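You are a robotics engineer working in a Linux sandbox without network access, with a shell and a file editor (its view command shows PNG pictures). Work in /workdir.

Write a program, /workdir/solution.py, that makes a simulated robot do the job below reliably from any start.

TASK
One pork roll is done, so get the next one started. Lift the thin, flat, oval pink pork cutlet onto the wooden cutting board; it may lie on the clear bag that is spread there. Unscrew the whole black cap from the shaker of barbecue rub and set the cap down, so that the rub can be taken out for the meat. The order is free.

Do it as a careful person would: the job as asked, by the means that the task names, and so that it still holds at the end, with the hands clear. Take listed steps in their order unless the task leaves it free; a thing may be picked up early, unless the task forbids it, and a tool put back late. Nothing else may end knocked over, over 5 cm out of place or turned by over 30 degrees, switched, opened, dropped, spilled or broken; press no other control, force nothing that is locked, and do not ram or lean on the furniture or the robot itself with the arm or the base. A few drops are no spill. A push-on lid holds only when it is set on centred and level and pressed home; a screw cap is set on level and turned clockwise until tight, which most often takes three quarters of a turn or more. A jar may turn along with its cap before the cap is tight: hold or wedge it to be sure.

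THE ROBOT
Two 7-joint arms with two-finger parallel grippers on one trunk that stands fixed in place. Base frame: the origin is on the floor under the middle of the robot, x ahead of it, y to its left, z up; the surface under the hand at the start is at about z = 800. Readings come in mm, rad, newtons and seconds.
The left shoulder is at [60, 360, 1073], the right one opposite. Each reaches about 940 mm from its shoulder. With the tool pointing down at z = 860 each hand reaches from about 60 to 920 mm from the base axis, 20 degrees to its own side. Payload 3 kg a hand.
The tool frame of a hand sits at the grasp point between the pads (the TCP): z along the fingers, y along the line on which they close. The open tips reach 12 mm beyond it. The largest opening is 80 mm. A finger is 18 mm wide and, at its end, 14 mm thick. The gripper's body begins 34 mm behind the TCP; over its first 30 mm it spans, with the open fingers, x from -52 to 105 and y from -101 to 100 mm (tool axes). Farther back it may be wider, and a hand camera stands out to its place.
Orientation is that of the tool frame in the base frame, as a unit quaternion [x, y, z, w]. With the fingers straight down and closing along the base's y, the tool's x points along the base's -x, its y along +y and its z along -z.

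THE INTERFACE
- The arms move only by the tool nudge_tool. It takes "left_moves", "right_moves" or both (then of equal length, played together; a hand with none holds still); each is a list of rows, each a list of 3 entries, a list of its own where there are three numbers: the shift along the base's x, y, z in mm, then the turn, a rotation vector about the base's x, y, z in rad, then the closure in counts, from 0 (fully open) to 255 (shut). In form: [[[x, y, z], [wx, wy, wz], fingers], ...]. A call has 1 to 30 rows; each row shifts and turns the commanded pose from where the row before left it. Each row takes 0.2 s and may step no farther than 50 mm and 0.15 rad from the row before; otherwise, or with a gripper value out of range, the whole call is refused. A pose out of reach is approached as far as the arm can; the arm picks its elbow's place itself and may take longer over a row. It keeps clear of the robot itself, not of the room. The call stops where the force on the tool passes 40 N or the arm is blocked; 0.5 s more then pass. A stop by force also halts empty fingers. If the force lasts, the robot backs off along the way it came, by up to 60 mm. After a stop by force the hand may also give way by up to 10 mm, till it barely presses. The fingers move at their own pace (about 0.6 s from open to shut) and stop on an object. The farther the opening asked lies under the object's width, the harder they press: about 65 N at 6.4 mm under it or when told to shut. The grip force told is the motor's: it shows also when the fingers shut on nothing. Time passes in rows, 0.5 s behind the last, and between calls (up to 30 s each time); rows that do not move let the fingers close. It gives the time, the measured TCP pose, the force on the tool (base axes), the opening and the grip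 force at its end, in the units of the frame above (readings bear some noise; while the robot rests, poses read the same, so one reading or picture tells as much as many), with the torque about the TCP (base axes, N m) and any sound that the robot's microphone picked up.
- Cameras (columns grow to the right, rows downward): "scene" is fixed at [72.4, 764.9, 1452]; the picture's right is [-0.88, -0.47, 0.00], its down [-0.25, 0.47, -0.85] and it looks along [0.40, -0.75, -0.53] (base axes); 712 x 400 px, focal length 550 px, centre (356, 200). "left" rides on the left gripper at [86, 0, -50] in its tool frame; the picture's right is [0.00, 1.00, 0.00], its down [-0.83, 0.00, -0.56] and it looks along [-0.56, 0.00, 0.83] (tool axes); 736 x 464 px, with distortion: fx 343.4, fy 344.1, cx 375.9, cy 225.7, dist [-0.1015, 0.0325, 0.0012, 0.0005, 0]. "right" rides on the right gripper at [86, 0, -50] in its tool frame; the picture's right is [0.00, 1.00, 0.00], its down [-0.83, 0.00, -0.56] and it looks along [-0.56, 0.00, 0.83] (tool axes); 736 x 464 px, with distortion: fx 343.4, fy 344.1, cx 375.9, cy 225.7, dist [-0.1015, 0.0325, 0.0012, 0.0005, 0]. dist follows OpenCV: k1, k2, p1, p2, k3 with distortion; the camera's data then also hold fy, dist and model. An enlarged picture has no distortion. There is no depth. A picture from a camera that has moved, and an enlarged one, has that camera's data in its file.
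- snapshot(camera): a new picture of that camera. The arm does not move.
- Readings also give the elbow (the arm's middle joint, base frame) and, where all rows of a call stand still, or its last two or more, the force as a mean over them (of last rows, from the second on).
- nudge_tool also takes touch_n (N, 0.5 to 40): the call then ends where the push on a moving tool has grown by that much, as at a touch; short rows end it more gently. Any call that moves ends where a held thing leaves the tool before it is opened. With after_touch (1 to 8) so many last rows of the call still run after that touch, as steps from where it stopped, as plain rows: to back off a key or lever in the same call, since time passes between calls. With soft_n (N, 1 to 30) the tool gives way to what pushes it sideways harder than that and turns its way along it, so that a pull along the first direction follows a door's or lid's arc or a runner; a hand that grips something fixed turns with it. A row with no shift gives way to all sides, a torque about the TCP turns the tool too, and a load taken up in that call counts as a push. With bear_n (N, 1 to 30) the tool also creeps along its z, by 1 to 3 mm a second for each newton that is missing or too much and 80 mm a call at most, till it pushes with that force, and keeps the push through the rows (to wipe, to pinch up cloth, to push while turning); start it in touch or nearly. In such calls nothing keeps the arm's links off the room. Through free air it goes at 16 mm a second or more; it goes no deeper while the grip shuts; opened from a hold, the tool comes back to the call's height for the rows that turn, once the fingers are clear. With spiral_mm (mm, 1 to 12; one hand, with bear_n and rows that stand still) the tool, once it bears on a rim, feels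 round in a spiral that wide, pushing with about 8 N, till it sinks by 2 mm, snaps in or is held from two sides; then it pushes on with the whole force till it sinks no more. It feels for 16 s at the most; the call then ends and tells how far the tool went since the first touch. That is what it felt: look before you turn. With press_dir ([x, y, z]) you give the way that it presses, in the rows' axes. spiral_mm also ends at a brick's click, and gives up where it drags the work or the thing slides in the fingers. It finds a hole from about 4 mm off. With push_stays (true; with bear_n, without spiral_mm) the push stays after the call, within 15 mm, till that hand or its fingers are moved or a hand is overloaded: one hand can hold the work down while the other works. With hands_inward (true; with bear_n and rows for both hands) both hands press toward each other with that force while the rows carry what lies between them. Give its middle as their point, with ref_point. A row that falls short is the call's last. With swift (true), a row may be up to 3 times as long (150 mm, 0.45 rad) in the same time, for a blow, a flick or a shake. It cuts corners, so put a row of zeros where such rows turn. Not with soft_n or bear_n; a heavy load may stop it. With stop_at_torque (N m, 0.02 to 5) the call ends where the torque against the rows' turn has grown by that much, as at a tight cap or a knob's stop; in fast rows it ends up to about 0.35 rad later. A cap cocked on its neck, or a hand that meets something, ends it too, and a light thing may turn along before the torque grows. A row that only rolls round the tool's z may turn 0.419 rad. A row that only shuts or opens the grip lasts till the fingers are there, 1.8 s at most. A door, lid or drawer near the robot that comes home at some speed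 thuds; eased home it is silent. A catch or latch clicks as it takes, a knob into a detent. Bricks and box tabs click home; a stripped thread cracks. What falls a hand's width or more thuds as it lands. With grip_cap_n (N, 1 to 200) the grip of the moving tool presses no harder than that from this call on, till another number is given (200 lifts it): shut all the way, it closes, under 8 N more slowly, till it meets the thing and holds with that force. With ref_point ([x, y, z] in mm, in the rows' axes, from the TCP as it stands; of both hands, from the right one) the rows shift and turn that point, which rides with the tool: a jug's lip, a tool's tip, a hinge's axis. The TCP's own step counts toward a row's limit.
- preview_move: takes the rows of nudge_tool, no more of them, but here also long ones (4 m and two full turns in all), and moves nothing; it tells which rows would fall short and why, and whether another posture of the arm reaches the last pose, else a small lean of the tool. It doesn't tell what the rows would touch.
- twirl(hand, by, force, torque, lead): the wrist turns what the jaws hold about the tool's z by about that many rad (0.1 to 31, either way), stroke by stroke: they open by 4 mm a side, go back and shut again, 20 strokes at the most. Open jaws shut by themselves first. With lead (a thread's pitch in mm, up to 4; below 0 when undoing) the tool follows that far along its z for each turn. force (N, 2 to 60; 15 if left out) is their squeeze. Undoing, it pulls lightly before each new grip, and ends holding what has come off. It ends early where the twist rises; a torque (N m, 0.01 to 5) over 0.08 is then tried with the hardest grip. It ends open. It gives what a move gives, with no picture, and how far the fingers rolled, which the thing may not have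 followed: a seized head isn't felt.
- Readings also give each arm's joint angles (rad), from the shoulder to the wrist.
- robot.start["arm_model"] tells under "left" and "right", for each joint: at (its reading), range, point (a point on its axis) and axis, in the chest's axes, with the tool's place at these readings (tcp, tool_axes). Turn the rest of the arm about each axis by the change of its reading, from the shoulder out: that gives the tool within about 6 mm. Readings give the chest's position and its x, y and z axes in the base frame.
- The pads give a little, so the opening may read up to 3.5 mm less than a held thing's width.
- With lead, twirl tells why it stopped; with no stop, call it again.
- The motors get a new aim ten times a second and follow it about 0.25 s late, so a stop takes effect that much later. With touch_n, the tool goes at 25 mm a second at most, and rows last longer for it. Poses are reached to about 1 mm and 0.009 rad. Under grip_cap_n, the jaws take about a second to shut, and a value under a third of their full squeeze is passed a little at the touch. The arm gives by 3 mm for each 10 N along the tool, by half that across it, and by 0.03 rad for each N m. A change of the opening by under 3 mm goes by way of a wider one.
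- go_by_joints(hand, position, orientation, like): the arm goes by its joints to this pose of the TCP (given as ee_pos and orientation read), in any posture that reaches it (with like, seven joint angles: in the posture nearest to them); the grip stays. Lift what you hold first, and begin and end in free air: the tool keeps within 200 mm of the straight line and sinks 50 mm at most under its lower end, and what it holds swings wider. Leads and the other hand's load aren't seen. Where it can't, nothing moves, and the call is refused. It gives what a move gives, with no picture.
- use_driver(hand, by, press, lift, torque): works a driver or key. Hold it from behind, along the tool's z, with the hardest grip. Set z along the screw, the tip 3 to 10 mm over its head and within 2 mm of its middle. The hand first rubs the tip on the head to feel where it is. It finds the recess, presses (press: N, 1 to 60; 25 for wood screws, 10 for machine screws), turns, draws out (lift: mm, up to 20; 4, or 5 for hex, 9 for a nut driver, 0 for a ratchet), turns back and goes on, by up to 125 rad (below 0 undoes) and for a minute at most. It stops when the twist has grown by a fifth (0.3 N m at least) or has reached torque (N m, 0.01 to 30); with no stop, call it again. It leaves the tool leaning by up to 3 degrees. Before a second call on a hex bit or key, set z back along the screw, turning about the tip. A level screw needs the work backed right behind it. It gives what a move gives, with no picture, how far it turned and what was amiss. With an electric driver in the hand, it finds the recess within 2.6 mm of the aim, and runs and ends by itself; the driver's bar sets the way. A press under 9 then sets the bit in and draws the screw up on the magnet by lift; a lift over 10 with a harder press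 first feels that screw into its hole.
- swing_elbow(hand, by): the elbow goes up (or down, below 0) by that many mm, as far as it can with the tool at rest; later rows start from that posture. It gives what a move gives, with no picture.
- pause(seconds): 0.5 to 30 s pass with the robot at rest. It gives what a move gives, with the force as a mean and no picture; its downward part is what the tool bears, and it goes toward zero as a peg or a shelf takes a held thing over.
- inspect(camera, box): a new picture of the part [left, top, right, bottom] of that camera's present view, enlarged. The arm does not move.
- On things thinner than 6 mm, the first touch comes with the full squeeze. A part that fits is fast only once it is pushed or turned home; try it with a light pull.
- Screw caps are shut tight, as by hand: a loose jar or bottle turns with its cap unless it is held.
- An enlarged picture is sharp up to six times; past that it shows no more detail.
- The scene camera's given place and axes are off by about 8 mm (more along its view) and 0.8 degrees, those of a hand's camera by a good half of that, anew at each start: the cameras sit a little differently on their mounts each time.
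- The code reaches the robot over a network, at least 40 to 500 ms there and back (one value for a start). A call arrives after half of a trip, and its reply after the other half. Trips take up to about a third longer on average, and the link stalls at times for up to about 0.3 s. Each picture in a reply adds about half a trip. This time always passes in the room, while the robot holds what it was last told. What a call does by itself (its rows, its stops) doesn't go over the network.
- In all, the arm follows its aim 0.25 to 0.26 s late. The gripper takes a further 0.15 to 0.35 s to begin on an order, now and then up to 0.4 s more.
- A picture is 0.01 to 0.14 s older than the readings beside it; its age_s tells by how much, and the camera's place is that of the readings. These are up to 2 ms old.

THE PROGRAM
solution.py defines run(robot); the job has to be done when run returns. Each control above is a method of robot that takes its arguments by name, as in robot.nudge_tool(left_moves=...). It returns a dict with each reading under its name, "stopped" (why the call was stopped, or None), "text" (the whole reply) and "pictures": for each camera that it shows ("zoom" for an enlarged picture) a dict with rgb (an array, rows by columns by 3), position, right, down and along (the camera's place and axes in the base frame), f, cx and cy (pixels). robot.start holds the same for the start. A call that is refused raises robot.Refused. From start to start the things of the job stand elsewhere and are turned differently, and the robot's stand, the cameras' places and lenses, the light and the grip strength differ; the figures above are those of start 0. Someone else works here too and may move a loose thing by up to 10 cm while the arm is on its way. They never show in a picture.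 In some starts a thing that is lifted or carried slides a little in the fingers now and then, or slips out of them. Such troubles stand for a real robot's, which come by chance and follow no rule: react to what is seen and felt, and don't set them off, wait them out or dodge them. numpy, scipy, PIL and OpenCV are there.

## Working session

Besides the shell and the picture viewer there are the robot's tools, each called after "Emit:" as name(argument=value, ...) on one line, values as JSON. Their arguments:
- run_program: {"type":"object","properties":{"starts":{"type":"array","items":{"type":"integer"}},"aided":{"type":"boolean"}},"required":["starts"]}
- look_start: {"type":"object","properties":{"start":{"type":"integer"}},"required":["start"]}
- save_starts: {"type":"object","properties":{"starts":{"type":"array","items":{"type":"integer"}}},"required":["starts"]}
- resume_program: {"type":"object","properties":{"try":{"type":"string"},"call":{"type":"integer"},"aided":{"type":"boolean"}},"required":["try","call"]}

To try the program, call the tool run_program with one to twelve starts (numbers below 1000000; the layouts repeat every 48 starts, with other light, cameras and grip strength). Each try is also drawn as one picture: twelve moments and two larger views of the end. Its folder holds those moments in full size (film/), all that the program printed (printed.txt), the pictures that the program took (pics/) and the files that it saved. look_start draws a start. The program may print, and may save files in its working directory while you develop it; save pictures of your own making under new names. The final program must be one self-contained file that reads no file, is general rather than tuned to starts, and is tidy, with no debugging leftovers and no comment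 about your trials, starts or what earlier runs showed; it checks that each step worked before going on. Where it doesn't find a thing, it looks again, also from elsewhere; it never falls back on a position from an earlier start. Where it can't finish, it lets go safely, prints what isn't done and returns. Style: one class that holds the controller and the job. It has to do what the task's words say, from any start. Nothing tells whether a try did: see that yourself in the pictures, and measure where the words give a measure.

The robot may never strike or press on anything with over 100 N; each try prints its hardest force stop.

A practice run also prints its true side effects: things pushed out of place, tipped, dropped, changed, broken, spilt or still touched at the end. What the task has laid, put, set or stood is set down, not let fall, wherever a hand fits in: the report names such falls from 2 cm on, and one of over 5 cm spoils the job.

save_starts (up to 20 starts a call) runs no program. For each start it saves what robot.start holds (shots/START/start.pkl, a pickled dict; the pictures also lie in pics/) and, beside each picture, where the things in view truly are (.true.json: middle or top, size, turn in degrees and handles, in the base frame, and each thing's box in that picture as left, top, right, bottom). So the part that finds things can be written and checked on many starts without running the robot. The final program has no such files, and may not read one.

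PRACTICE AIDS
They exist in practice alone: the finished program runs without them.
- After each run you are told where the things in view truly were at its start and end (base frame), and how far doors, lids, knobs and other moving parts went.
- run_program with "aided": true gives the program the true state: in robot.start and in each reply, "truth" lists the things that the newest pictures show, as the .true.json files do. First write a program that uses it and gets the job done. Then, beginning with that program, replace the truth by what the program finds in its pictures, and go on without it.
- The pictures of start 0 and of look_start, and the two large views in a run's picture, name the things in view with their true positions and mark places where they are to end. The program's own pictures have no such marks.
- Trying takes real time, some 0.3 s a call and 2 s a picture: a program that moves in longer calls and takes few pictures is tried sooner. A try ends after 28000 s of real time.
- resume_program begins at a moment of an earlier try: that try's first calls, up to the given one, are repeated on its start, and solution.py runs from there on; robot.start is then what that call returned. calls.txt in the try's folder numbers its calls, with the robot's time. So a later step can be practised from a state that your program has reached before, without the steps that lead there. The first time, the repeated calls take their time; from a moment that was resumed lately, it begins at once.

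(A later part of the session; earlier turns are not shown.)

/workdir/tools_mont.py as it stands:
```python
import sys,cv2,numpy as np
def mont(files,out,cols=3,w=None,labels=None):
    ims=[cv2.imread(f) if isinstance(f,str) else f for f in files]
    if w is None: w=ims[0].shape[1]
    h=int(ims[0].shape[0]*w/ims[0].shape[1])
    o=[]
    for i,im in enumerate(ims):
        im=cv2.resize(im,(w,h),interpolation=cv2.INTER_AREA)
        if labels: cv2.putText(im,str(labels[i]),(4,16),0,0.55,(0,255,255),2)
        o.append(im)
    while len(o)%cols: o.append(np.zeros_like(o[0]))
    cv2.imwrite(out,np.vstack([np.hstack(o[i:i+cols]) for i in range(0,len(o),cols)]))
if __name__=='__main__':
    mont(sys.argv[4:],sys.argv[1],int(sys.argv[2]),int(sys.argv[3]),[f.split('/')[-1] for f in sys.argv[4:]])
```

View /workdir/v/a.png

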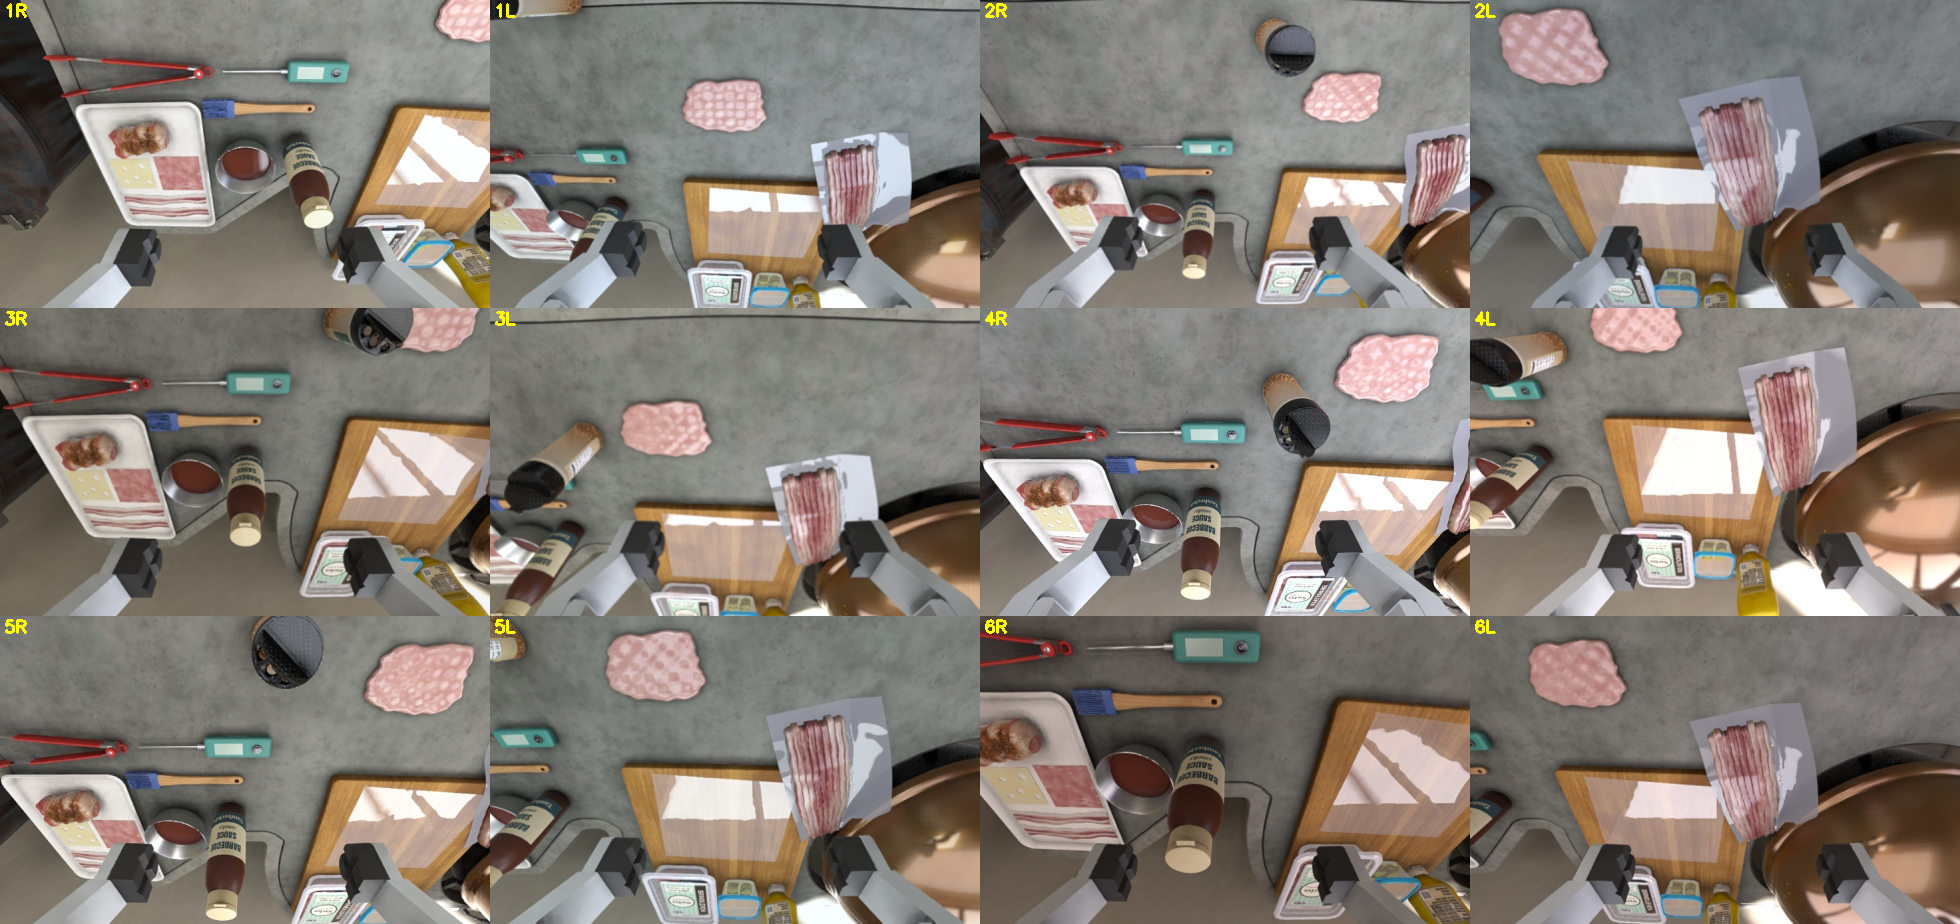

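View /workdir/v/b.png

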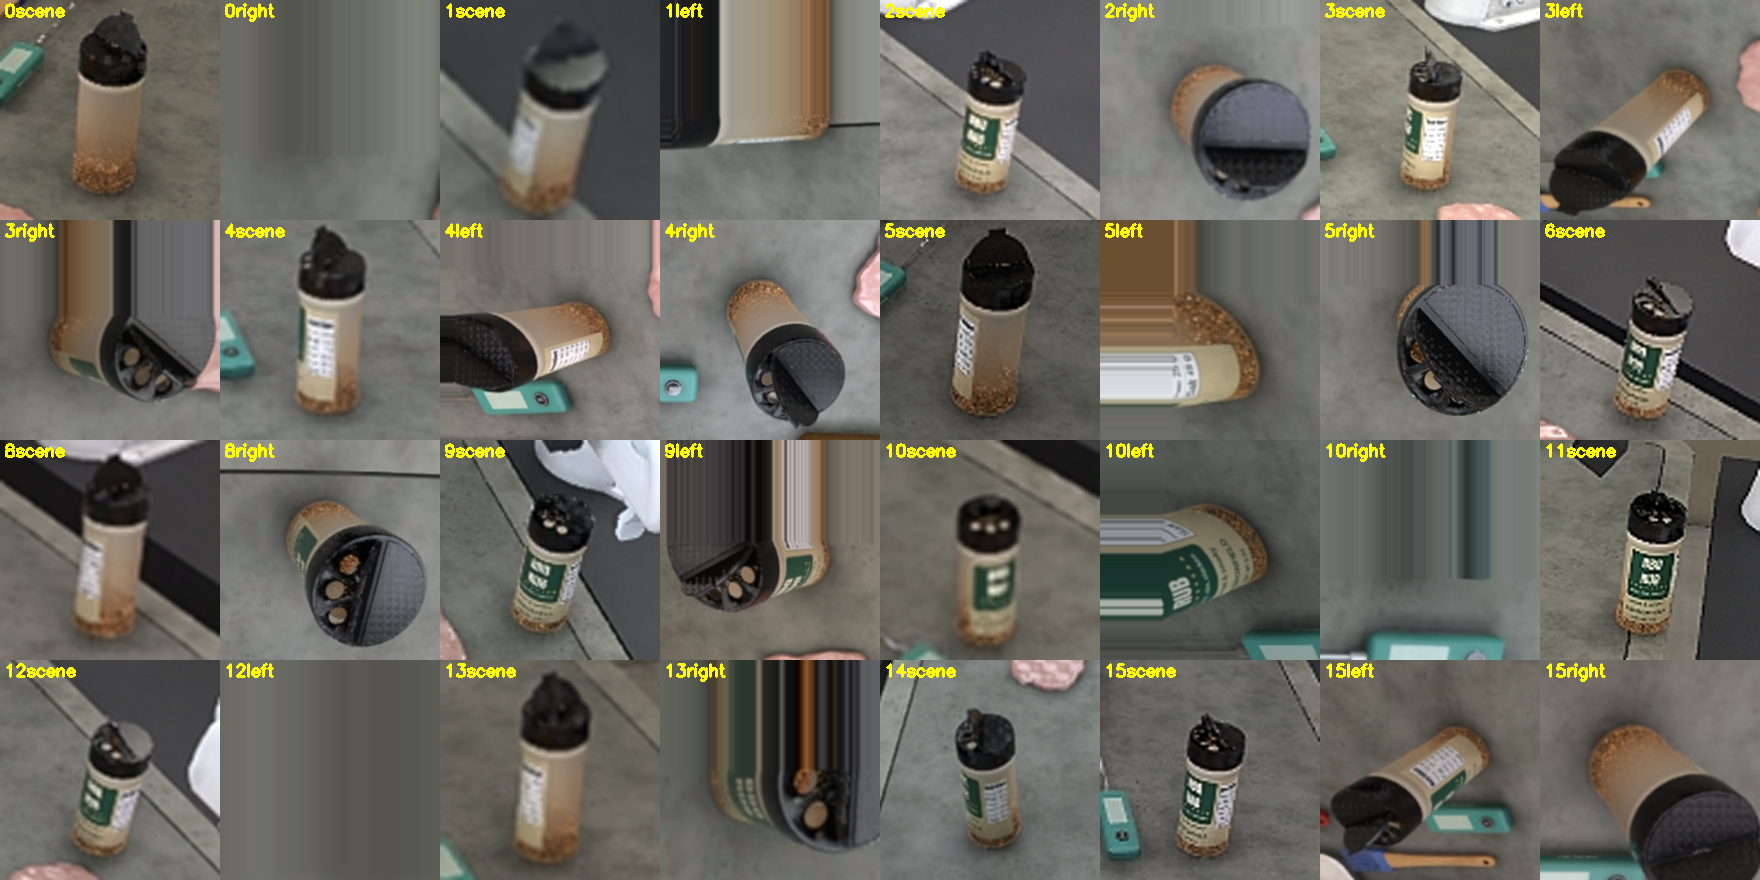

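```bash
cd /workdir; python3 - <<'E'
import pickle,json,numpy as np
from scipy.spatial.transform import Rotation as R
np.set_printoptions(precision=2,suppress=True)
for s in range(32):
    d=pickle.load(open(f'/workdir/shots/{s}/start.pkl','rb'))
    o=f'{s} '
    for h in ('left','right'):
        p=d['pictures'][h]; M=R.from_quat(d[h+'_orientation']).as_matrix()
        o+=f"{h[0]} {np.round(M.T@(p['position']-d[h+'_ee_pos']))} al {M.T@p['along']} r {M.T@p['right']} f {p['f']} {p['rgb'].shape[:2]} | "
    print(o, d['chest position'],d['arm_model']['left']['point'][0],d['arm_model']['right']['point'][0])
E
```

```text
0 l [ 87.   0. -50.] al [-0.56  0.    0.83] r [ 0.  1. -0.] f 343.4 (464, 736) | r [ 86.   1. -51.] al [-0.56  0.    0.83] r [ 0.  1. -0.] f 343.4 (464, 736) |  [0.1, -0.1, 1073.1] [60.0, 360.0, 0.0] [60.0, -360.0, 0.0]
1 l [ 86.  -0. -50.] al [-0.56  0.    0.83] r [ 0.  1. -0.] f 343.4 (464, 736) | r [ 86.  -0. -51.] al [-0.56  0.    0.83] r [ 0.  1. -0.] f 343.4 (464, 736) |  [0.1, -0.1, 1073.0] [60.0, 360.0, 0.0] [60.0, -360.0, 0.0]
2 l [ 86.   0. -50.] al [-0.56 -0.    0.83] r [0. 1. 0.] f 343.4 (464, 736) | r [ 86.   0. -51.] al [-0.56 -0.    0.83] r [0. 1. 0.] f 343.4 (464, 736) |  [0.1, 0.0, 1073.1] [60.0, 360.0, 0.0] [60.0, -360.0, 0.0]
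3 l [ 87.   0. -50.] al [-0.56  0.    0.83] r [0. 1. 0.] f 343.4 (464, 736) | r [ 87.   0. -51.] al [-0.56 -0.    0.83] r [-0.  1.  0.] f 343.4 (464, 736) |  [-0.0, 0.0, 1072.9] [60.0, 360.0, 0.0] [60.0, -360.0, 0.0]
4 l [ 87.   0. -50.] al [-0.56 -0.    0.83] r [-0.  1.  0.] f 343.4 (464, 736) | r [ 87.   1. -51.] al [-0.56 -0.    0.83] r [-0.  1.  0.] f 343.4 (464, 736) |  [-0.1, -0.1, 1073.0] [60.0, 360.0, 0.0] [60.0, -360.0, 0.0]
5 l [ 87.   0. -50.] al [-0.56 -0.    0.83] r [-0.  1. -0.] f 343.4 (464, 736) | r [ 87.   0. -51.] al [-0.56 -0.    0.83] r [-0.  1.  0.] f 343.4 (464, 736) |  [0.0, 0.2, 1073.0] [60.0, 360.0, 0.0] [60.0, -360.0, 0.0]
6 l [ 86.   0. -50.] al [-0.56  0.    0.83] r [-0.  1. -0.] f 343.4 (464, 736) | r [ 86.   1. -51.] al [-0.56  0.    0.83] r [-0.  1. -0.] f 343.4 (464, 736) |  [0.1, 0.1, 1073.1] [60.0, 360.0, 0.0] [60.0, -360.0, 0.0]
7 l [ 86.  -0. -50.] al [-0.56 -0.    0.83] r [-0.  1.  0.] f 343.4 (464, 736) | r [ 87.  -0. -50.] al [-0.56 -0.    0.83] r [-0.  1.  0.] f 343.4 (464, 736) |  [-0.0, 0.1, 1072.9] [60.0, 360.0, 0.0] [60.0, -360.0, 0.0]
8 l [ 86.  -0. -50.] al [-0.56  0.    0.83] r [ 0.  1. -0.] f 343.4 (464, 736) | r [ 86.  -1. -51.] al [-0.56  0.    0.83] r [ 0.  1. -0.] f 343.4 (464, 736) |  [-0.1, 0.1, 1072.9] [60.0, 360.0, 0.0] [60.0, -360.0, 0.0]
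9 l [ 86.  -0. -50.] al [-0.56 -0.    0.83] r [-0.  1. -0.] f 343.4 (464, 736) | r [ 86.  -0. -51.] al [-0.56 -0.    0.83] r [-0.  1. -0.] f 343.4 (464, 736) |  [0.1, 0.0, 1072.9] [60.0, 360.0, 0.0] [60.0, -360.0, 0.0]
10 l [ 87.  -0. -50.] al [-0.56  0.    0.83] r [ 0.  1. -0.] f 343.4 (464, 736) | r [ 87.   0. -51.] al [-0.56 -0.    0.83] r [-0.  1.  0.] f 343.4 (464, 736) |  [-0.0, 0.1, 1072.7] [60.0, 360.0, 0.0] [60.0, -360.0, 0.0]
11 l [ 86.  -1. -50.] al [-0.56  0.    0.83] r [0. 1. 0.] f 343.4 (464, 736) | r [ 86.  -1. -51.] al [-0.56  0.    0.83] r [0. 1. 0.] f 343.4 (464, 736) |  [-0.1, -0.0, 1073.1] [60.0, 360.0, 0.0] [60.0, -360.0, 0.0]
12 l [ 87.   0. -50.] al [-0.56  0.    0.83] r [-0.  1. -0.] f 343.4 (464, 736) | r [ 86.   0. -51.] al [-0.56  0.    0.83] r [-0.  1. -0.] f 343.4 (464, 736) |  [-0.0, -0.2, 1072.9] [60.0, 360.0, 0.0] [60.0, -360.0, 0.0]
13 l [ 87.  -0. -50.] al [-0.56 -0.    0.83] r [-0.  1.  0.] f 343.4 (464, 736) | r [ 87.   0. -51.] al [-0.56  0.    0.83] r [0. 1. 0.] f 343.4 (464, 736) |  [0.1, 0.0, 1073.0] [60.0, 360.0, 0.0] [60.0, -360.0, 0.0]
14 l [ 86.   1. -50.] al [-0.56  0.    0.83] r [-0.  1. -0.] f 343.4 (464, 736) | r [ 86.   1. -51.] al [-0.56  0.    0.83] r [-0.  1. -0.] f 343.4 (464, 736) |  [0.0, -0.1, 1073.1] [60.0, 360.0, 0.0] [60.0, -360.0, 0.0]
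15 l [ 87.  -0. -50.] al [-0.56  0.    0.83] r [ 0.  1. -0.] f 343.4 (464, 736) | r [ 86.  -1. -51.] al [-0.56  0.    0.83] r [ 0.  1. -0.] f 343.4 (464, 736) |  [-0.1, 0.1, 1073.0] [60.0, 360.0, 0.0] [60.0, -360.0, 0.0]
16 l [ 86.  -1. -50.] al [-0.56  0.    0.83] r [-0.  1. -0.] f 343.4 (464, 736) | r [ 86.  -1. -50.] al [-0.56  0.    0.83] r [-0.  1. -0.] f 343.4 (464, 736) |  [-0.0, 0.2, 1073.2] [60.0, 360.0, 0.0] [60.0, -360.0, 0.0]
17 l [ 87.   1. -50.] al [-0.56  0.    0.83] r [ 0.  1. -0.] f 343.4 (464, 736) | r [ 87.   0. -51.] al [-0.56  0.    0.83] r [ 0.  1. -0.] f 343.4 (464, 736) |  [0.1, 0.0, 1073.1] [60.0, 360.0, 0.0] [60.0, -360.0, 0.0]
18 l [ 86.  -0. -50.] al [-0.56 -0.    0.83] r [-0.  1.  0.] f 343.4 (464, 736) | r [ 86.  -0. -51.] al [-0.56 -0.    0.83] r [-0.  1.  0.] f 343.4 (464, 736) |  [0.0, 0.0, 1073.1] [60.0, 360.0, 0.0] [60.0, -360.0, 0.0]
19 l [ 86.  -1. -50.] al [-0.56  0.    0.83] r [-0.  1. -0.] f 343.4 (464, 736) | r [ 86.  -0. -51.] al [-0.56 -0.    0.83] r [-0.  1. -0.] f 343.4 (464, 736) |  [-0.1, -0.0, 1072.8] [60.0, 360.0, 0.0] [60.0, -360.0, 0.0]
20 l [ 86.  -0. -50.] al [-0.56  0.    0.83] r [ 0.  1. -0.] f 343.4 (464, 736) | r [ 86.  -0. -51.] al [-0.56  0.    0.83] r [ 0.  1. -0.] f 343.4 (464, 736) |  [0.1, -0.2, 1072.9] [60.0, 360.0, 0.0] [60.0, -360.0, 0.0]
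21 l [ 88.  -0. -50.] al [-0.56 -0.    0.83] r [-0.  1. -0.] f 343.4 (464, 736) | r [ 87.  -0. -51.] al [-0.56 -0.    0.83] r [-0.  1. -0.] f 343.4 (464, 736) |  [-0.0, -0.2, 1072.9] [60.0, 360.0, 0.0] [60.0, -360.0, 0.0]
22 l [ 87.  -0. -50.] al [-0.56 -0.    0.83] r [-0.  1. -0.] f 343.4 (464, 736) | r [ 87.  -0. -51.] al [-0.56 -0.    0.83] r [-0.  1. -0.] f 343.4 (464, 736) |  [0.1, 0.1, 1073.0] [60.0, 360.0, 0.0] [60.0, -360.0, 0.0]
23 l [ 86.   0. -50.] al [-0.56  0.    0.83] r [0. 1. 0.] f 343.4 (464, 736) | r [ 86.   0. -51.] al [-0.56  0.    0.83] r [0. 1. 0.] f 343.4 (464, 736) |  [-0.1, 0.1, 1073.1] [60.0, 360.0, 0.0] [60.0, -360.0, 0.0]
24 l [ 86.  -0. -50.] al [-0.56 -0.    0.83] r [-0.  1.  0.] f 343.4 (464, 736) | r [ 86.  -1. -51.] al [-0.56 -0.    0.83] r [-0.  1.  0.] f 343.4 (464, 736) |  [-0.1, -0.0, 1073.0] [60.0, 360.0, 0.0] [60.0, -360.0, 0.0]
25 l [ 86.  -1. -50.] al [-0.56 -0.    0.83] r [-0.  1. -0.] f 343.4 (464, 736) | r [ 87.  -0. -50.] al [-0.56 -0.    0.83] r [-0.  1. -0.] f 343.4 (464, 736) |  [-0.1, -0.0, 1072.9] [60.0, 360.0, 0.0] [60.0, -360.0, 0.0]
26 l [ 87.   0. -50.] al [-0.56 -0.    0.83] r [0. 1. 0.] f 343.4 (464, 736) | r [ 87.   0. -51.] al [-0.56 -0.    0.83] r [-0.  1.  0.] f 343.4 (464, 736) |  [-0.0, -0.2, 1073.2] [60.0, 360.0, 0.0] [60.0, -360.0, 0.0]
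27 l [ 87.   0. -50.] al [-0.56  0.    0.83] r [0. 1. 0.] f 343.4 (464, 736) | r [ 87.   0. -51.] al [-0.56  0.    0.83] r [ 0.  1. -0.] f 343.4 (464, 736) |  [-0.0, 0.1, 1073.0] [60.0, 360.0, 0.0] [60.0, -360.0, 0.0]
28 l [ 86.   0. -50.] al [-0.56 -0.    0.83] r [-0.  1.  0.] f 343.4 (464, 736) | r [ 86.   1. -51.] al [-0.56 -0.    0.83] r [-0.  1.  0.] f 343.4 (464, 736) |  [-0.1, -0.0, 1072.9] [60.0, 360.0, 0.0] [60.0, -360.0, 0.0]
29 l [ 86.   0. -50.] al [-0.56  0.    0.83] r [0. 1. 0.] f 343.4 (464, 736) | r [ 86.   0. -51.] al [-0.56 -0.    0.83] r [0. 1. 0.] f 343.4 (464, 736) |  [-0.1, 0.0, 1072.9] [60.0, 360.0, 0.0] [60.0, -360.0, 0.0]
30 l [ 86.  -0. -50.] al [-0.56 -0.    0.83] r [-0.  1.  0.] f 343.4 (464, 736) | r [ 87.  -1. -51.] al [-0.56 -0.    0.83] r [-0.  1.  0.] f 343.4 (464, 736) |  [0.0, -0.1, 1073.0] [60.0, 360.0, 0.0] [60.0, -360.0, 0.0]
31 l [ 86.   1. -50.] al [-0.56 -0.    0.83] r [-0.  1.  0.] f 343.4 (464, 736) | r [ 86.   1. -50.] al [-0.56 -0.    0.83] r [-0.  1.  0.] f 343.4 (464, 736) |  [-0.0, -0.0, 1073.0] [60.0, 360.0, 0.0] [60.0, -360.0, 0.0]
```

Emit:
look_start(start=3)

```text
clock: 0.0
left_ee_pos: [311.3, 428.0, 1080.3]
left_orientation: [0.0, 1.0, 0.0, 0.0]
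left_contact_force: [-0.6, -0.6, -0.2]
left_moment: [-0.01, 0.02, -0.02]
left_gripper_width: 79.8
left_grip_force: 0.1
left_joint angles: [0.028, -1.023, -0.251, 2.84, -0.22, 1.318, -0.047]
left_elbow: [-167.6, 385.0, 1308.0]
right_ee_pos: [484.5, 26.8, 1142.5]
right_orientation: [0.0, 1.0, 0.0, 0.0]
right_contact_force: [-0.8, 0.1, 0.0]
right_moment: [0.04, 0.04, -0.01]
right_gripper_width: 80.0
right_grip_force: 0.0
right_joint angles: [0.654, 0.04, 0.087, 1.834, -0.003, 1.267, 0.742]
right_elbow: [131.2, -298.2, 1386.1]
chest position: [-0.0, 0.0, 1072.9]
chest axes: [[1.0, 0.0, 0.0], [0.0, 1.0, 0.0], [0.0, 0.0, 1.0]]
pictures: runs/003_start3/pics/000_scene.png, runs/003_start3/pics/000_right.png, runs/003_start3/pics/000_left.png
```

```bash
cd /workdir; mkdir -p exp; cat > exp/base.py <<'E'
import numpy as np, cv2
from scipy.spatial.transform import Rotation as Rot
np.set_printoptions(precision=2,suppress=True,linewidth=160)
DOWN=np.diag([-1.,1.,-1.])
def rz(a): return Rot.from_rotvec([0,0,a]).as_matrix()
class B:
    def __init__(s,robot):
        s.r=robot; s.last=dict(robot.start); s.grip={h:(0 if robot.start[h+'_gripper_width']>75 else 255) for h in('left','right')}; s.truth={}; s.take(robot.start)
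    def take(s,o):
        for k,v in o.items(): s.last[k]=v
        t=o.get('truth')
        if t:
            if isinstance(t,dict): t=t.get('things',[])
            for x in t: s.truth[x['name']]=x
        return o
    def pos(s,h): return np.array(s.last[h+'_ee_pos'],float)
    def rot(s,h): return Rot.from_quat(s.last[h+'_orientation']).as_matrix()
    def rep(s,h,tag=''):
        l=s.last; print(f"{tag} t={l['clock']} {h} p={l[h+'_ee_pos']} F={l[h+'_contact_force']} M={l[h+'_moment']} w={l[h+'_gripper_width']} g={l[h+'_grip_force']} stop={l['stopped']}")
    def nudge(s,h,rows,**k):
        o=s.take(s.r.nudge_tool(**{h+'_moves':rows},**k)); s.grip[h]=rows[-1][2]; return o
    def move(s,h,p=None,R=None,grip=None,step=40,astep=.14,**k):
        p=s.pos(h) if p is None else np.array(p,float); R=s.rot(h) if R is None else R
        g=s.grip[h] if grip is None else grip
        d=p-s.pos(h); w=Rot.from_matrix(R@s.rot(h).T).as_rotvec()
        n=max(1,int(np.ceil(max(np.linalg.norm(d)/step,np.linalg.norm(w)/astep))))
        rows=[[(d/n).tolist(),(w/n).tolist(),int(g)] for _ in range(n)]
        for i in range(0,n,30):
            o=s.nudge(h,rows[i:i+30],**k)
            if o['stopped']: break
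        return o
    def still(s,h,g,n=1,**k): return s.nudge(h,[[[0,0,0],[0,0,0],int(g)]]*n,**k)
    def snap(s,c): return s.take(s.r.snapshot(camera=c))['pictures'][c]
    def proj(s,p,X):
        v=np.array(X,float)-p['position']; z=v@p['along']; return np.array([p['cx']+p['f']*(v@p['right'])/z,p['cy']+p['f']*(v@p['down'])/z]),z
    def zoom(s,c,X,size,pic=None):
        p=pic or (s.r.start['pictures'].get(c) if c=='scene' and 'scene' in s.r.start.get('pictures',{}) else None) or s.snap(c)
        (u,v),z=s.proj(p,X); a=size*p['f']/z/2; H,W=p['rgb'].shape[:2]
        box=[int(max(0,u-a*1.3)),int(max(0,v-a)),int(min(W,u+a*1.3)),int(min(H,v+a))]
        try: return s.take(s.r.inspect(camera=c,box=box))['pictures']['zoom']
        except s.r.Refused as e: print('refused',e)
def counts(w): return int(round(255*(1-w/80)))
E
cat > exp/e1.py <<'E'
def run(robot):
    b=B(robot); print(type(robot.start['truth']), str(robot.start['truth'])[:300])
    c=np.array(b.truth['pounded pork cutlet']['centre'])
    b.zoom('scene',b.pos('left')+[0,0,60],260)
    o=b.move('left',[c[0]-30,c[1],950],DOWN); print(o['text']); print(o.keys())
    b.snap('left')
    o=b.move('left',[c[0],c[1]+30,840],DOWN,grip=counts(45)); b.rep('left')
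    o=b.move('left',[c[0],c[1]+30,805],DOWN,step=5,touch_n=4); print(o['text'])
    b.zoom('scene',c+[0,0,30],200)
    o=b.still('left',counts(45),3,bear_n=8); b.rep('left','bear')
    b.snap('left')
    o=b.still('left',255,8,bear_n=8,grip_cap_n=20); print(o['text'])
    b.snap('left')
    b.zoom('scene',c+[0,0,30],200)
    o=b.move('left',b.pos('left')+[0,0,40],step=10); b.rep('left','lift')
    b.zoom('scene',c+[0,0,30],200)
    o=b.move('left',b.pos('left')+[0,0,90],step=20); b.rep('left','lift')
    b.zoom('scene',c+[0,0,80],250); print(b.truth['pounded pork cutlet'])
    b.snap('left')
E
cat exp/base.py exp/e1.py > solution.py
```

```text
(no output)
```

Emit:
run_program(starts=[3], aided=true)

```text
start 3: the program ran to its end; ended at 21 s after 16 calls; force stops 0; side effects: pork cutlet is still touched; picture: runs/004_start3/film.png
truly, at the start (base frame, mm): pounded pork cutlet middle [399.0, 304.0, 804.0]; cutting board top [840.0, 387.0, 820.0], turned -90.0 degrees; barbecue rub shaker middle [410.0, 162.0, 865.0], turned -11.0 degrees; sauce flip lid middle [659.0, 20.0, 991.0], turned to -0.0 degrees (shut 0.0, open 150.0); shaker flap middle [416.0, 159.0, 947.0], turned to 62.0 degrees (shut 0.0, open 130.0); black sifter cap middle [410.0, 162.0, 925.0], turned -11.0 degrees; barbecue sauce bottle middle [660.0, 20.0, 893.0], turned -90.0 degrees; button middle [505.0, 70.0, 817.0], slid to -0.0 (shut 0.0, open 2.0); probe thermometer middle [505.0, -15.0, 808.0], turned -90.0 degrees; pastry brush middle [575.0, -60.0, 806.0], turned -90.0 degrees; steel sauce bowl middle [690.0, -85.0, 826.0], turned -90.0 degrees; slab of sliced bacon middle [604.0, 574.0, 826.0]; bacon wrapper middle [596.0, 598.0, 818.0]; tongs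 middle [518.0, -286.0, 815.0], turned -90.0 degrees
truly, at the end (base frame, mm): pounded pork cutlet middle [398.0, 324.0, 905.0]; cutting board top [840.0, 387.0, 820.0], turned -90.0 degrees; barbecue rub shaker middle [410.0, 162.0, 865.0], turned -11.0 degrees; black sifter cap middle [410.0, 162.0, 925.0], turned -11.0 degrees; shaker flap middle [416.0, 159.0, 947.0], turned to 62.0 degrees (shut 0.0, open 130.0); sauce flip lid middle [659.0, 20.0, 991.0], turned to -0.0 degrees (shut 0.0, open 150.0); barbecue sauce bottle middle [660.0, 20.0, 893.0], turned -90.0 degrees; button middle [505.0, 70.0, 817.0], slid to -0.0 (shut 0.0, open 2.0); probe thermometer middle [505.0, -15.0, 808.0], turned -90.0 degrees; slab of sliced bacon middle [604.0, 574.0, 826.0]; clear zip bag middle [716.0, 387.0, 820.0]; bacon wrapper middle [596.0, 598.0, 818.0]; pastry brush middle [575.0, -60.0, 806.0], turned -90.0 degrees; steel sauce bowl middle [690.0, -85.0, 826.0], turned -90.0 degrees; tongs middle [518.0, -286.0, 815.0], turned -90.0 degrees
truly, parts that move: sauce flip lid turns from 0 (shut) to 150 (open) degrees: -0 at the start, -0 to -0 on the way, -0 at the end; shaker flap turns from 0 (shut) to 130 (open) degrees: 62 at the start, 62 to 62 on the way, 62 at the end; button slides from 0 (shut) to 2 (open) mm: -0 at the start, -0 to -0 on the way, -0 at the end
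 about the tool's z of", 'chest position', 'chest axes', 'truth', 'pictures'])
 t=4.3 left p=[398.9, 335.0, 840.5] F=[-0.7, -0.8, 1.2] M=[0.01, 0.0, -0.02] w=45.1 g=0.1 stop=None
clock: 6.5
left_ee_pos: [399.4, 334.2, 820.4]
left_orientation: [0.0, 1.0, -0.001, 0.0]
left_contact_force: [0.8, -0.3, 1.2]
left_moment: [-0.07, -0.01, 0.0]
left_gripper_width: 45.1
left_grip_force: 0.1
left_joint angles: [0.234, 0.033, -0.15, 2.901, 0.03, 0.208, 0.054]
left_elbow: [152.5, 346.5, 1386.8]
right_ee_pos: [484.4, 26.6, 1142.4]
right_orientation: [0.0, 1.0, 0.0, 0.0]
right_contact_force: [-0.9, 0.3, -0.1]
right_moment: [-0.01, -0.05, -0.02]
right_gripper_width: 80.0
right_grip_force: 0.1
right_joint angles: [0.653, 0.04, 0.087, 1.834, -0.003, 1.267, 0.742]
right_elbow: [131.2, -298.2, 1386.1]
left joints allow a turn about the tool's z of: [3.665, -2.094]
chest position: [-0.1, 0.0, 1072.9]
chest axes: [[1.0, 0.0, 0.0002], [0.0, 1.0, 0.0], [-0.0002, 0.0, 1.0]]
stopped in row 7 (left hand): the force on the tool changed by as much as was asked; the commanded pose now lies on the row's line, as far along as the tool got
bear t=8.4 left p=[399.8, 334.1, 819.1] F=[0.0, 0.4, 5.8] M=[-0.1, -0.01, -0.05] w=45.1 g=0.0 stop=None
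clock: 14.7
left_ee_pos: [400.4, 333.2, 819.9]
left_orientation: [-0.001, 1.0, -0.001, 0.004]
left_contact_force: [-0.1, -1.1, 9.0]
left_mean force: [-0.15, -0.51, 8.34]
left_moment: [0.01, 0.03, 0.02]
left_gripper_width: 0.7
left_grip_force: 16.4
left_joint angles: [0.234, 0.037, -0.148, 2.904, 0.035, 0.192, 0.054]
left_elbow: [153.2, 349.4, 1388.1]
right_ee_pos: [484.4, 26.5, 1142.4]
right_orientation: [0.0, 1.0, 0.0, 0.0]
right_contact_force: [0.5, -0.3, -0.1]
right_mean force: [-0.09, 0.07, 0.13]
right_moment: [0.02, -0.01, -0.03]
right_gripper_width: 80.0
right_grip_force: 0.1
right_joint angles: [0.653, 0.04, 0.087, 1.834, -0.003, 1.267, 0.742]
right_elbow: [131.2, -298.2, 1386.1]
left joints allow a turn about the tool's z of: [3.665, -2.094]
chest position: [-0.1, -0.1, 1072.9]
chest axes: [[1.0, 0.0, 0.0001], [0.0, 1.0, 0.0001], [-0.0001, -0.0001, 1.0]]
lift t=17.3 left p=[399.2, 334.4, 857.6] F=[0.0, 0.2, -0.8] M=[0.0, -0.04, 0.01] w=0.6 g=16.6 stop=None
lift t=19.8 left p=[399.3, 334.1, 947.5] F=[0.9, -0.4, -1.5] M=[0.03, -0.01, -0.02] w=0.6 g=16.4 stop=None
{'name': 'pounded pork cutlet', 'centre': [398.0, 325.0, 905.0], 'corners': [[436.0, 297.0, 867.0], [441.0, 365.0, 932.0], [354.0, 365.0, 930.0], [362.0, 293.0, 870.0]], 'top_z': 936.0}
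```

```bash
cd /workdir; ls runs/004_start3 runs/004_start3/pics; head -c 2500 runs/004_start3/printed.txt; cat runs/004_start3/calls.txt | cut -c1-200; python3 tools_mont.py v/a.png 4 490 runs/004_start3/pics/0{01..16}*.png 2>/dev/null || python3 tools_mont.py v/a.png 4 490 $(ls runs/004_start3/pics/*.png | grep -v 000_)
```

```text
runs/004_start3:
calls.txt
film
film.png
pics
printed.txt
solution.py

runs/004_start3/pics:
000_left.json
000_left.png
000_right.json
000_right.png
000_scene.json
000_scene.png
001_zoom.json
001_zoom.png
003_left.json
003_left.png
007_zoom.json
007_zoom.png
009_left.json
009_left.png
012_left.json
012_left.png
013_zoom.json
013_zoom.png
015_zoom.json
015_zoom.png
017_zoom.json
017_zoom.png
019_left.json
019_left.png
<class 'list'> [{'name': 'pounded pork cutlet', 'centre': [399.0, 304.0, 804.0], 'corners': [[426.0, 227.0, 804.0], [436.0, 362.0, 803.0], [354.0, 356.0, 804.0], [365.0, 243.0, 804.0]], 'top_z': 809.0}, {'name': 'cutting board', 'top': [840.0, 387.0, 820.0], 'size': [360.0, 510.0], 'yaw': -90.0}, {'name': 'barbecu
clock: 2.4
left_ee_pos: [368.3, 303.3, 950.1]
left_orientation: [0.0, 1.0, 0.001, -0.001]
left_contact_force: [0.6, 0.5, 0.5]
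left_moment: [0.02, 0.02, 0.01]
left_gripper_width: 79.8
left_grip_force: 0.0
left_joint angles: [0.246, -0.546, -0.077, 2.95, -0.061, 0.74, 0.225]
left_elbow: [-29.8, 388.9, 1384.3]
right_ee_pos: [484.7, 26.5, 1142.3]
right_orientation: [0.0, 1.0, 0.0, 0.0]
right_contact_force: [-0.1, -0.2, 0.0]
right_moment: [0.0, 0.0, 0.0]
right_gripper_width: 80.0
right_grip_force: 0.1
right_joint angles: [0.653, 0.04, 0.087, 1.834, -0.003, 1.267, 0.742]
right_elbow: [131.2, -298.2, 1386.1]
left joints allow a turn about the tool's z of: [4.538, -2.618]
chest position: [0.2, -0.1, 1072.9]
chest axes: [[1.0, -0.0002, -0.0001], [0.0002, 1.0, 0.0001], [0.0001, -0.0001, 1.0]]
dict_keys(['stopped', 'text', 'clock', 'left_ee_pos', 'left_orientation', 'left_contact_force', 'left_moment', 'left_gripper_width', 'left_grip_force', 'left_joint angles', 'left_elbow', 'right_ee_pos', 'right_orientation', 'right_contact_force', 'right_moment', 'right_gripper_width', 'right_grip_force', 'right_joint angles', 'right_elbow', "left joints allow a turn about the tool's z of", 'chest position', 'chest axes', 'truth', 'pictures'])
 t=4.3 left p=[398.9, 335.0, 840.5] F=[-0.7, -0.8, 1.2] M=[0.01, 0.0, -0.02] w=45.1 g=0.1 stop=None
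clock: 6.5
left_ee_pos: [399.4, 334.2, 820.4]
left_orientation: [0.0, 1.0, -0.001, 0.0]
left_contact_force: [0.8, -0.3, 1.2]
left_moment: [-0.07, -0.01, 0.0]
left_gripper_width: 45.1
left_grip_force: 0.1
left_joint angles: [0.234, 0.033, -0.15, 2.901, 0.03, 0.208, 0.054]
left_elbow: [152.5, 346.5, 1386.8]
right_ee_pos: [484.4, 26.6, 1142.4]
right_orientation: [0.0, 1.0, 0.0, 0.0]
right_contact_force: [-0.9, 0.3, -0.1]
right_moment: [-0.01, -0.05, -0.02]
right_gripper_width: 80.0
right_grip_force: 0.1
right_joint angles: [0.653, 0.04, 0.087, 1.834, -0.003, 1.267, 0.742]
right_elbow: [131.2, -298.2, 1386.1]
left joints allow a turn about the tool's z of: [3.665, -2.094]
chest position: [-0.1, 0.0, 1072.9]
chest axes: [[1.0, 0.0, 0.0002], [0.0, 1.0, 0.0], [-0.0002, 0.0, 1.0]]
stopped in row 7 (left hand): the force on the tool changed1 0.3 s inspect
2 2.4 s nudge_tool
3 2.7 s snapshot
4 4.3 s nudge_tool
5 6.5 s nudge_tool
6 6.8 s inspect
7 8.4 s nudge_tool
8 8.8 s snapshot
9 14.7 s nudge_tool
10 15.1 s snapshot
11 15.6 s inspect
12 17.3 s nudge_tool
13 17.6 s inspect
14 19.8 s nudge_tool
15 20.2 s inspect
16 20.6 s snapshot
```

View /workdir/v/a.png

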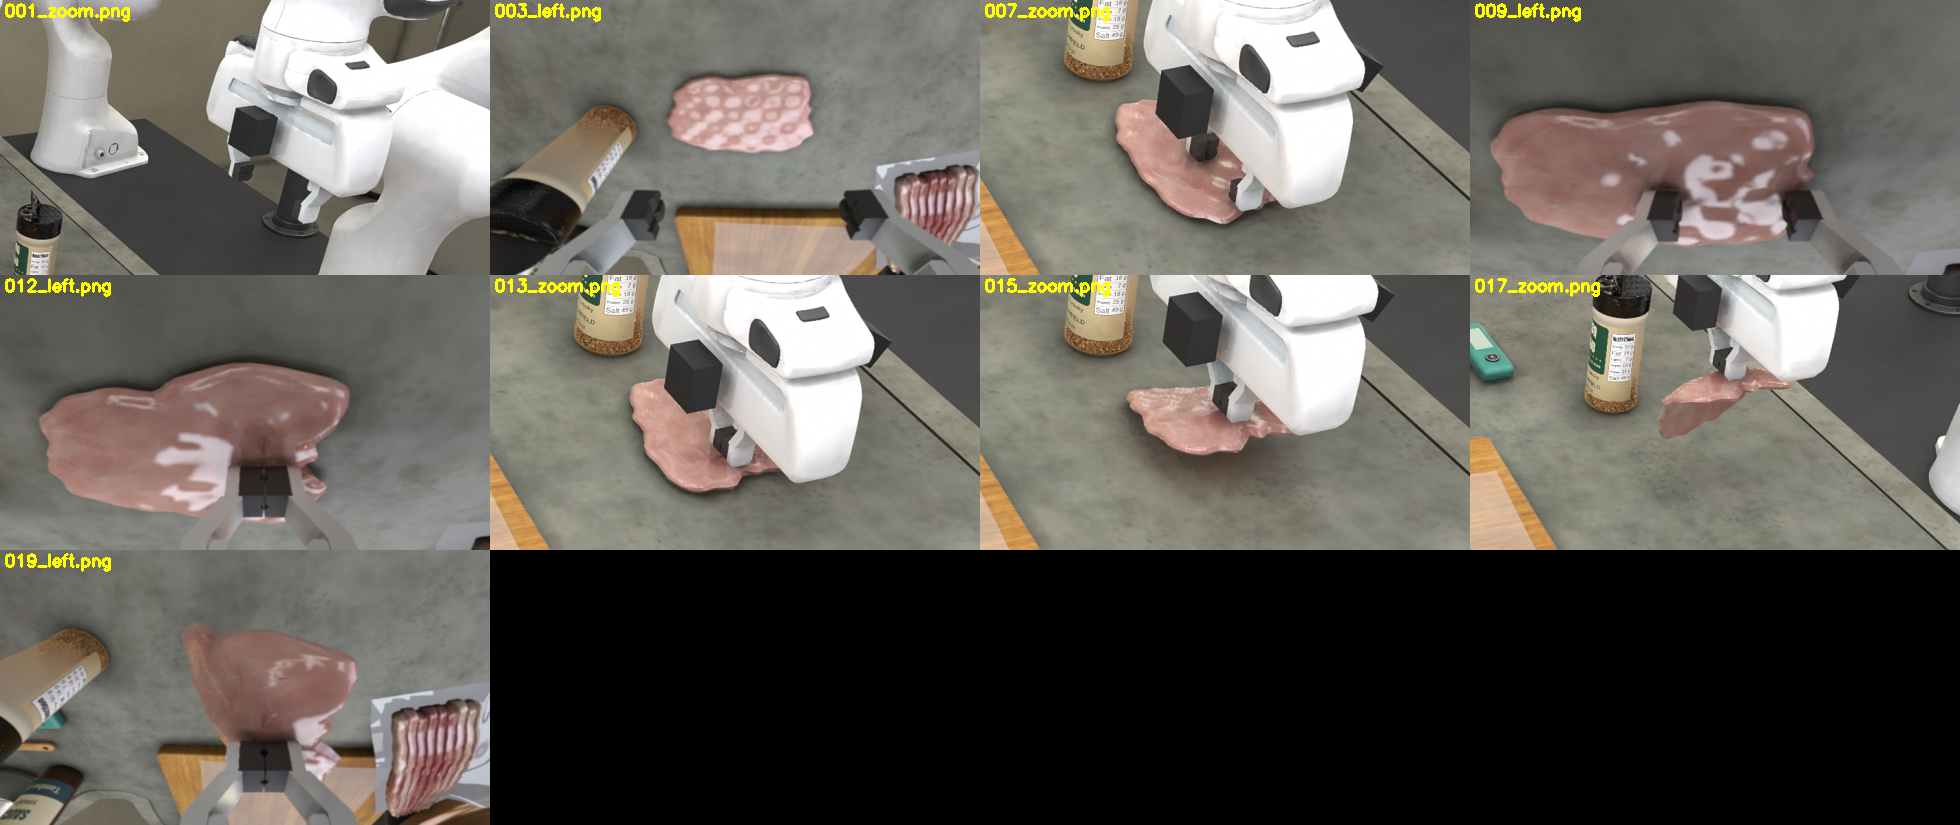

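```bash
cd /workdir; cat > exp/e2.py <<'E'
def run(robot):
    b=B(robot)
    # left hand upright, seen from the side by the right camera
    b.move('left',[480,330,1100],DOWN,grip=counts(55))
    cam_along=np.array([0,1.,0]); 
    a=np.array([-0.5633,0,0.8263]); r=np.array([0,1.,0]); d=np.cross(a,r)
    A=np.array([0,1.,0]); D=np.array([0,0,1.]); Rr=np.cross(D,A)
    R=np.column_stack([Rr,D,A])@np.column_stack([r,d,a]).T
    campos=np.array([450,-130,1150.]); p=campos-R@np.array([86,0,-50.])
    print(R,p)
    o=b.take(robot.go_by_joints(hand='right',position=p.tolist(),orientation=Rot.from_matrix(R).as_quat().tolist())); b.rep('right')
    pic=b.snap('right')
    b.zoom('right',[450,330,1190],300,pic); b.rep('left')
    b.move('left',None,rz(np.pi/2)@DOWN); b.rep('left'); print(b.rot('left'))
    b.zoom('right',[480,330,1190],300,pic)
E
cat exp/base.py exp/e2.py > solution.py
```

```text
(no output)
```

Emit:
run_program(starts=[0])

```text
start 0: the program ran to its end; ended at 9 s after 6 calls; force stops 0; side effects: none; picture: runs/005_start0/film.png
truly, at the start (base frame, mm): pounded pork cutlet middle [399.0, 104.0, 804.0]; cutting board top [840.0, 187.0, 820.0], turned -90.0 degrees; barbecue rub shaker middle [361.0, -56.0, 865.0], turned -94.0 degrees; sauce flip lid middle [659.0, -180.0, 991.0], turned to -0.0 degrees (shut 0.0, open 150.0); shaker flap middle [358.0, -62.0, 947.0], turned to 62.0 degrees (shut 0.0, open 130.0); black sifter cap middle [361.0, -56.0, 925.0], turned -94.0 degrees; barbecue sauce bottle middle [660.0, -180.0, 893.0], turned -90.0 degrees; slab of sliced bacon middle [604.0, 374.0, 826.0]; bacon wrapper middle [596.0, 398.0, 818.0]; button middle [505.0, -130.0, 817.0], slid to -0.0 (shut 0.0, open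 2.0); probe thermometer middle [505.0, -215.0, 808.0], turned -90.0 degrees; clear zip bag middle [716.0, 187.0, 820.0]; pastry brush middle [575.0, -260.0, 806.0], turned -90.0 degrees; steel sauce bowl middle [690.0, -285.0, 826.0], turned -90.0 degrees; tongs middle [518.0, -486.0, 815.0], turned -90.0 degrees; bamboo cutting board middle [840.0, 187.0, 810.0], turned -92.0 degrees
truly, at the end (base frame, mm): pounded pork cutlet middle [399.0, 104.0, 804.0]; cutting board top [840.0, 187.0, 820.0], turned -90.0 degrees; barbecue rub shaker middle [361.0, -56.0, 865.0], turned -94.0 degrees; shaker flap middle [358.0, -62.0, 947.0], turned to 62.0 degrees (shut 0.0, open 130.0); black sifter cap middle [361.0, -56.0, 925.0], turned -94.0 degrees; slab of sliced bacon middle [604.0, 374.0, 826.0]; bacon wrapper middle [596.0, 398.0, 818.0]; sauce flip lid middle [659.0, -180.0, 991.0], turned to -0.0 degrees (shut 0.0, open 150.0); barbecue sauce bottle middle [660.0, -180.0, 893.0], turned -90.0 degrees; button middle [505.0, -130.0, 817.0], slid to -0.0 (shut 0.0, open 2.0); clear zip bag middle [716.0, 187.0, 820.0]; probe thermometer middle [505.0, -215.0, 808.0], turned -90.0 degrees
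truly, parts that move: sauce flip lid turns from 0 (shut) to 150 (open) degrees: -0 at the start, -0 to -0 on the way, -0 at the end; shaker flap turns from 0 (shut) to 130 (open) degrees: 62 at the start, 62 to 62 on the way, 62 at the end; button slides from 0 (shut) to 2 (open) mm: -0 at the start, -0 to -0 on the way, -0 at the end
[[ 0.   -1.    0.  ]
 [-0.56  0.    0.83]
 [-0.83  0.   -0.56]] [ 450.    -40.24 1192.9 ]
 t=4.5 right p=[450.4, -39.7, 1192.7] F=[0.7, -0.1, -0.1] M=[0.01, 0.01, -0.01] w=79.9 g=0.1 stop=None
 t=4.5 left p=[479.7, 331.4, 1100.4] F=[0.3, 1.1, 1.0] M=[0.03, -0.01, 0.02] w=55.0 g=0.1 stop=None
 t=8.3 left p=[479.7, 329.8, 1100.0] F=[-0.3, 0.1, -0.9] M=[0.02, 0.0, -0.01] w=55.0 g=0.0 stop=None
[[ 0. -1. -0.]
 [-1. -0.  0.]
 [-0.  0. -1.]]
```

```bash
cd /workdir; ls runs/005_start0/pics; python3 - <<'E'
import cv2,json,numpy as np,glob
fs=sorted(glob.glob('runs/005_start0/pics/*zoom.png'))
out=[]
for f,T,ax in zip(fs,([479.7,331.4,1100.4],[479.7,329.8,1100]),(1,1)):
    im=cv2.imread(f); p=json.load(open(f[:-3]+'json')); print(p,im.shape)
    P={k:np.array(v) for k,v in p.items()}
    xs=np.arange(-140,140,1/3); zs=np.arange(240,-30,-1/3)
    X,Z=np.meshgrid(xs,zs); W=np.stack([T[0]+X,T[1]+0*X,T[2]+Z],-1)-P['position']
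    z=W@P['along']; u=p['cx']+p['f']*(W@P['right'])/z; v=p['cy']+p['f']*(W@P['down'])/z
    o=cv2.remap(im,u.astype('f4'),v.astype('f4'),cv2.INTER_CUBIC)
    for x in range(-140,140,20): cv2.line(o,((x+140)*3,0),((x+140)*3,2000),(0,255,0) if x else (0,0,255),1); cv2.putText(o,str(x),((x+140)*3,12),0,.4,(0,255,255))
    for zz in range(-20,240,20): cv2.line(o,(0,(240-zz)*3),(2000,(240-zz)*3),(0,255,0) if zz else (0,0,255),1); cv2.putText(o,str(zz),(0,(240-zz)*3),0,.4,(0,255,255))
    out.append(o)
cv2.imwrite('v/a.png',np.hstack(out))
E
```

```text
000_left.json
000_left.png
000_right.json
000_right.png
000_scene.json
000_scene.png
003_right.json
003_right.png
004_zoom.json
004_zoom.png
007_zoom.json
007_zoom.png
{'position': [449.8, -129.9, 1150.5], 'right': [-1.0, 0.0023, -0.0048], 'down': [-0.0048, 0.0043, 1.0], 'along': [0.0023, 1.0, -0.0043], 'f': 687.0, 'cx': 368.0, 'cy': 167.3, 'age_s': 0.031} (461, 736, 3)
{'position': [449.8, -129.9, 1150.5], 'right': [-1.0, 0.0023, -0.0047], 'down': [-0.0047, 0.0044, 1.0], 'along': [0.0023, 1.0, -0.0044], 'f': 683.4, 'cx': 415.7, 'cy': 167.3, 'age_s': 0.04} (461, 736, 3)
```

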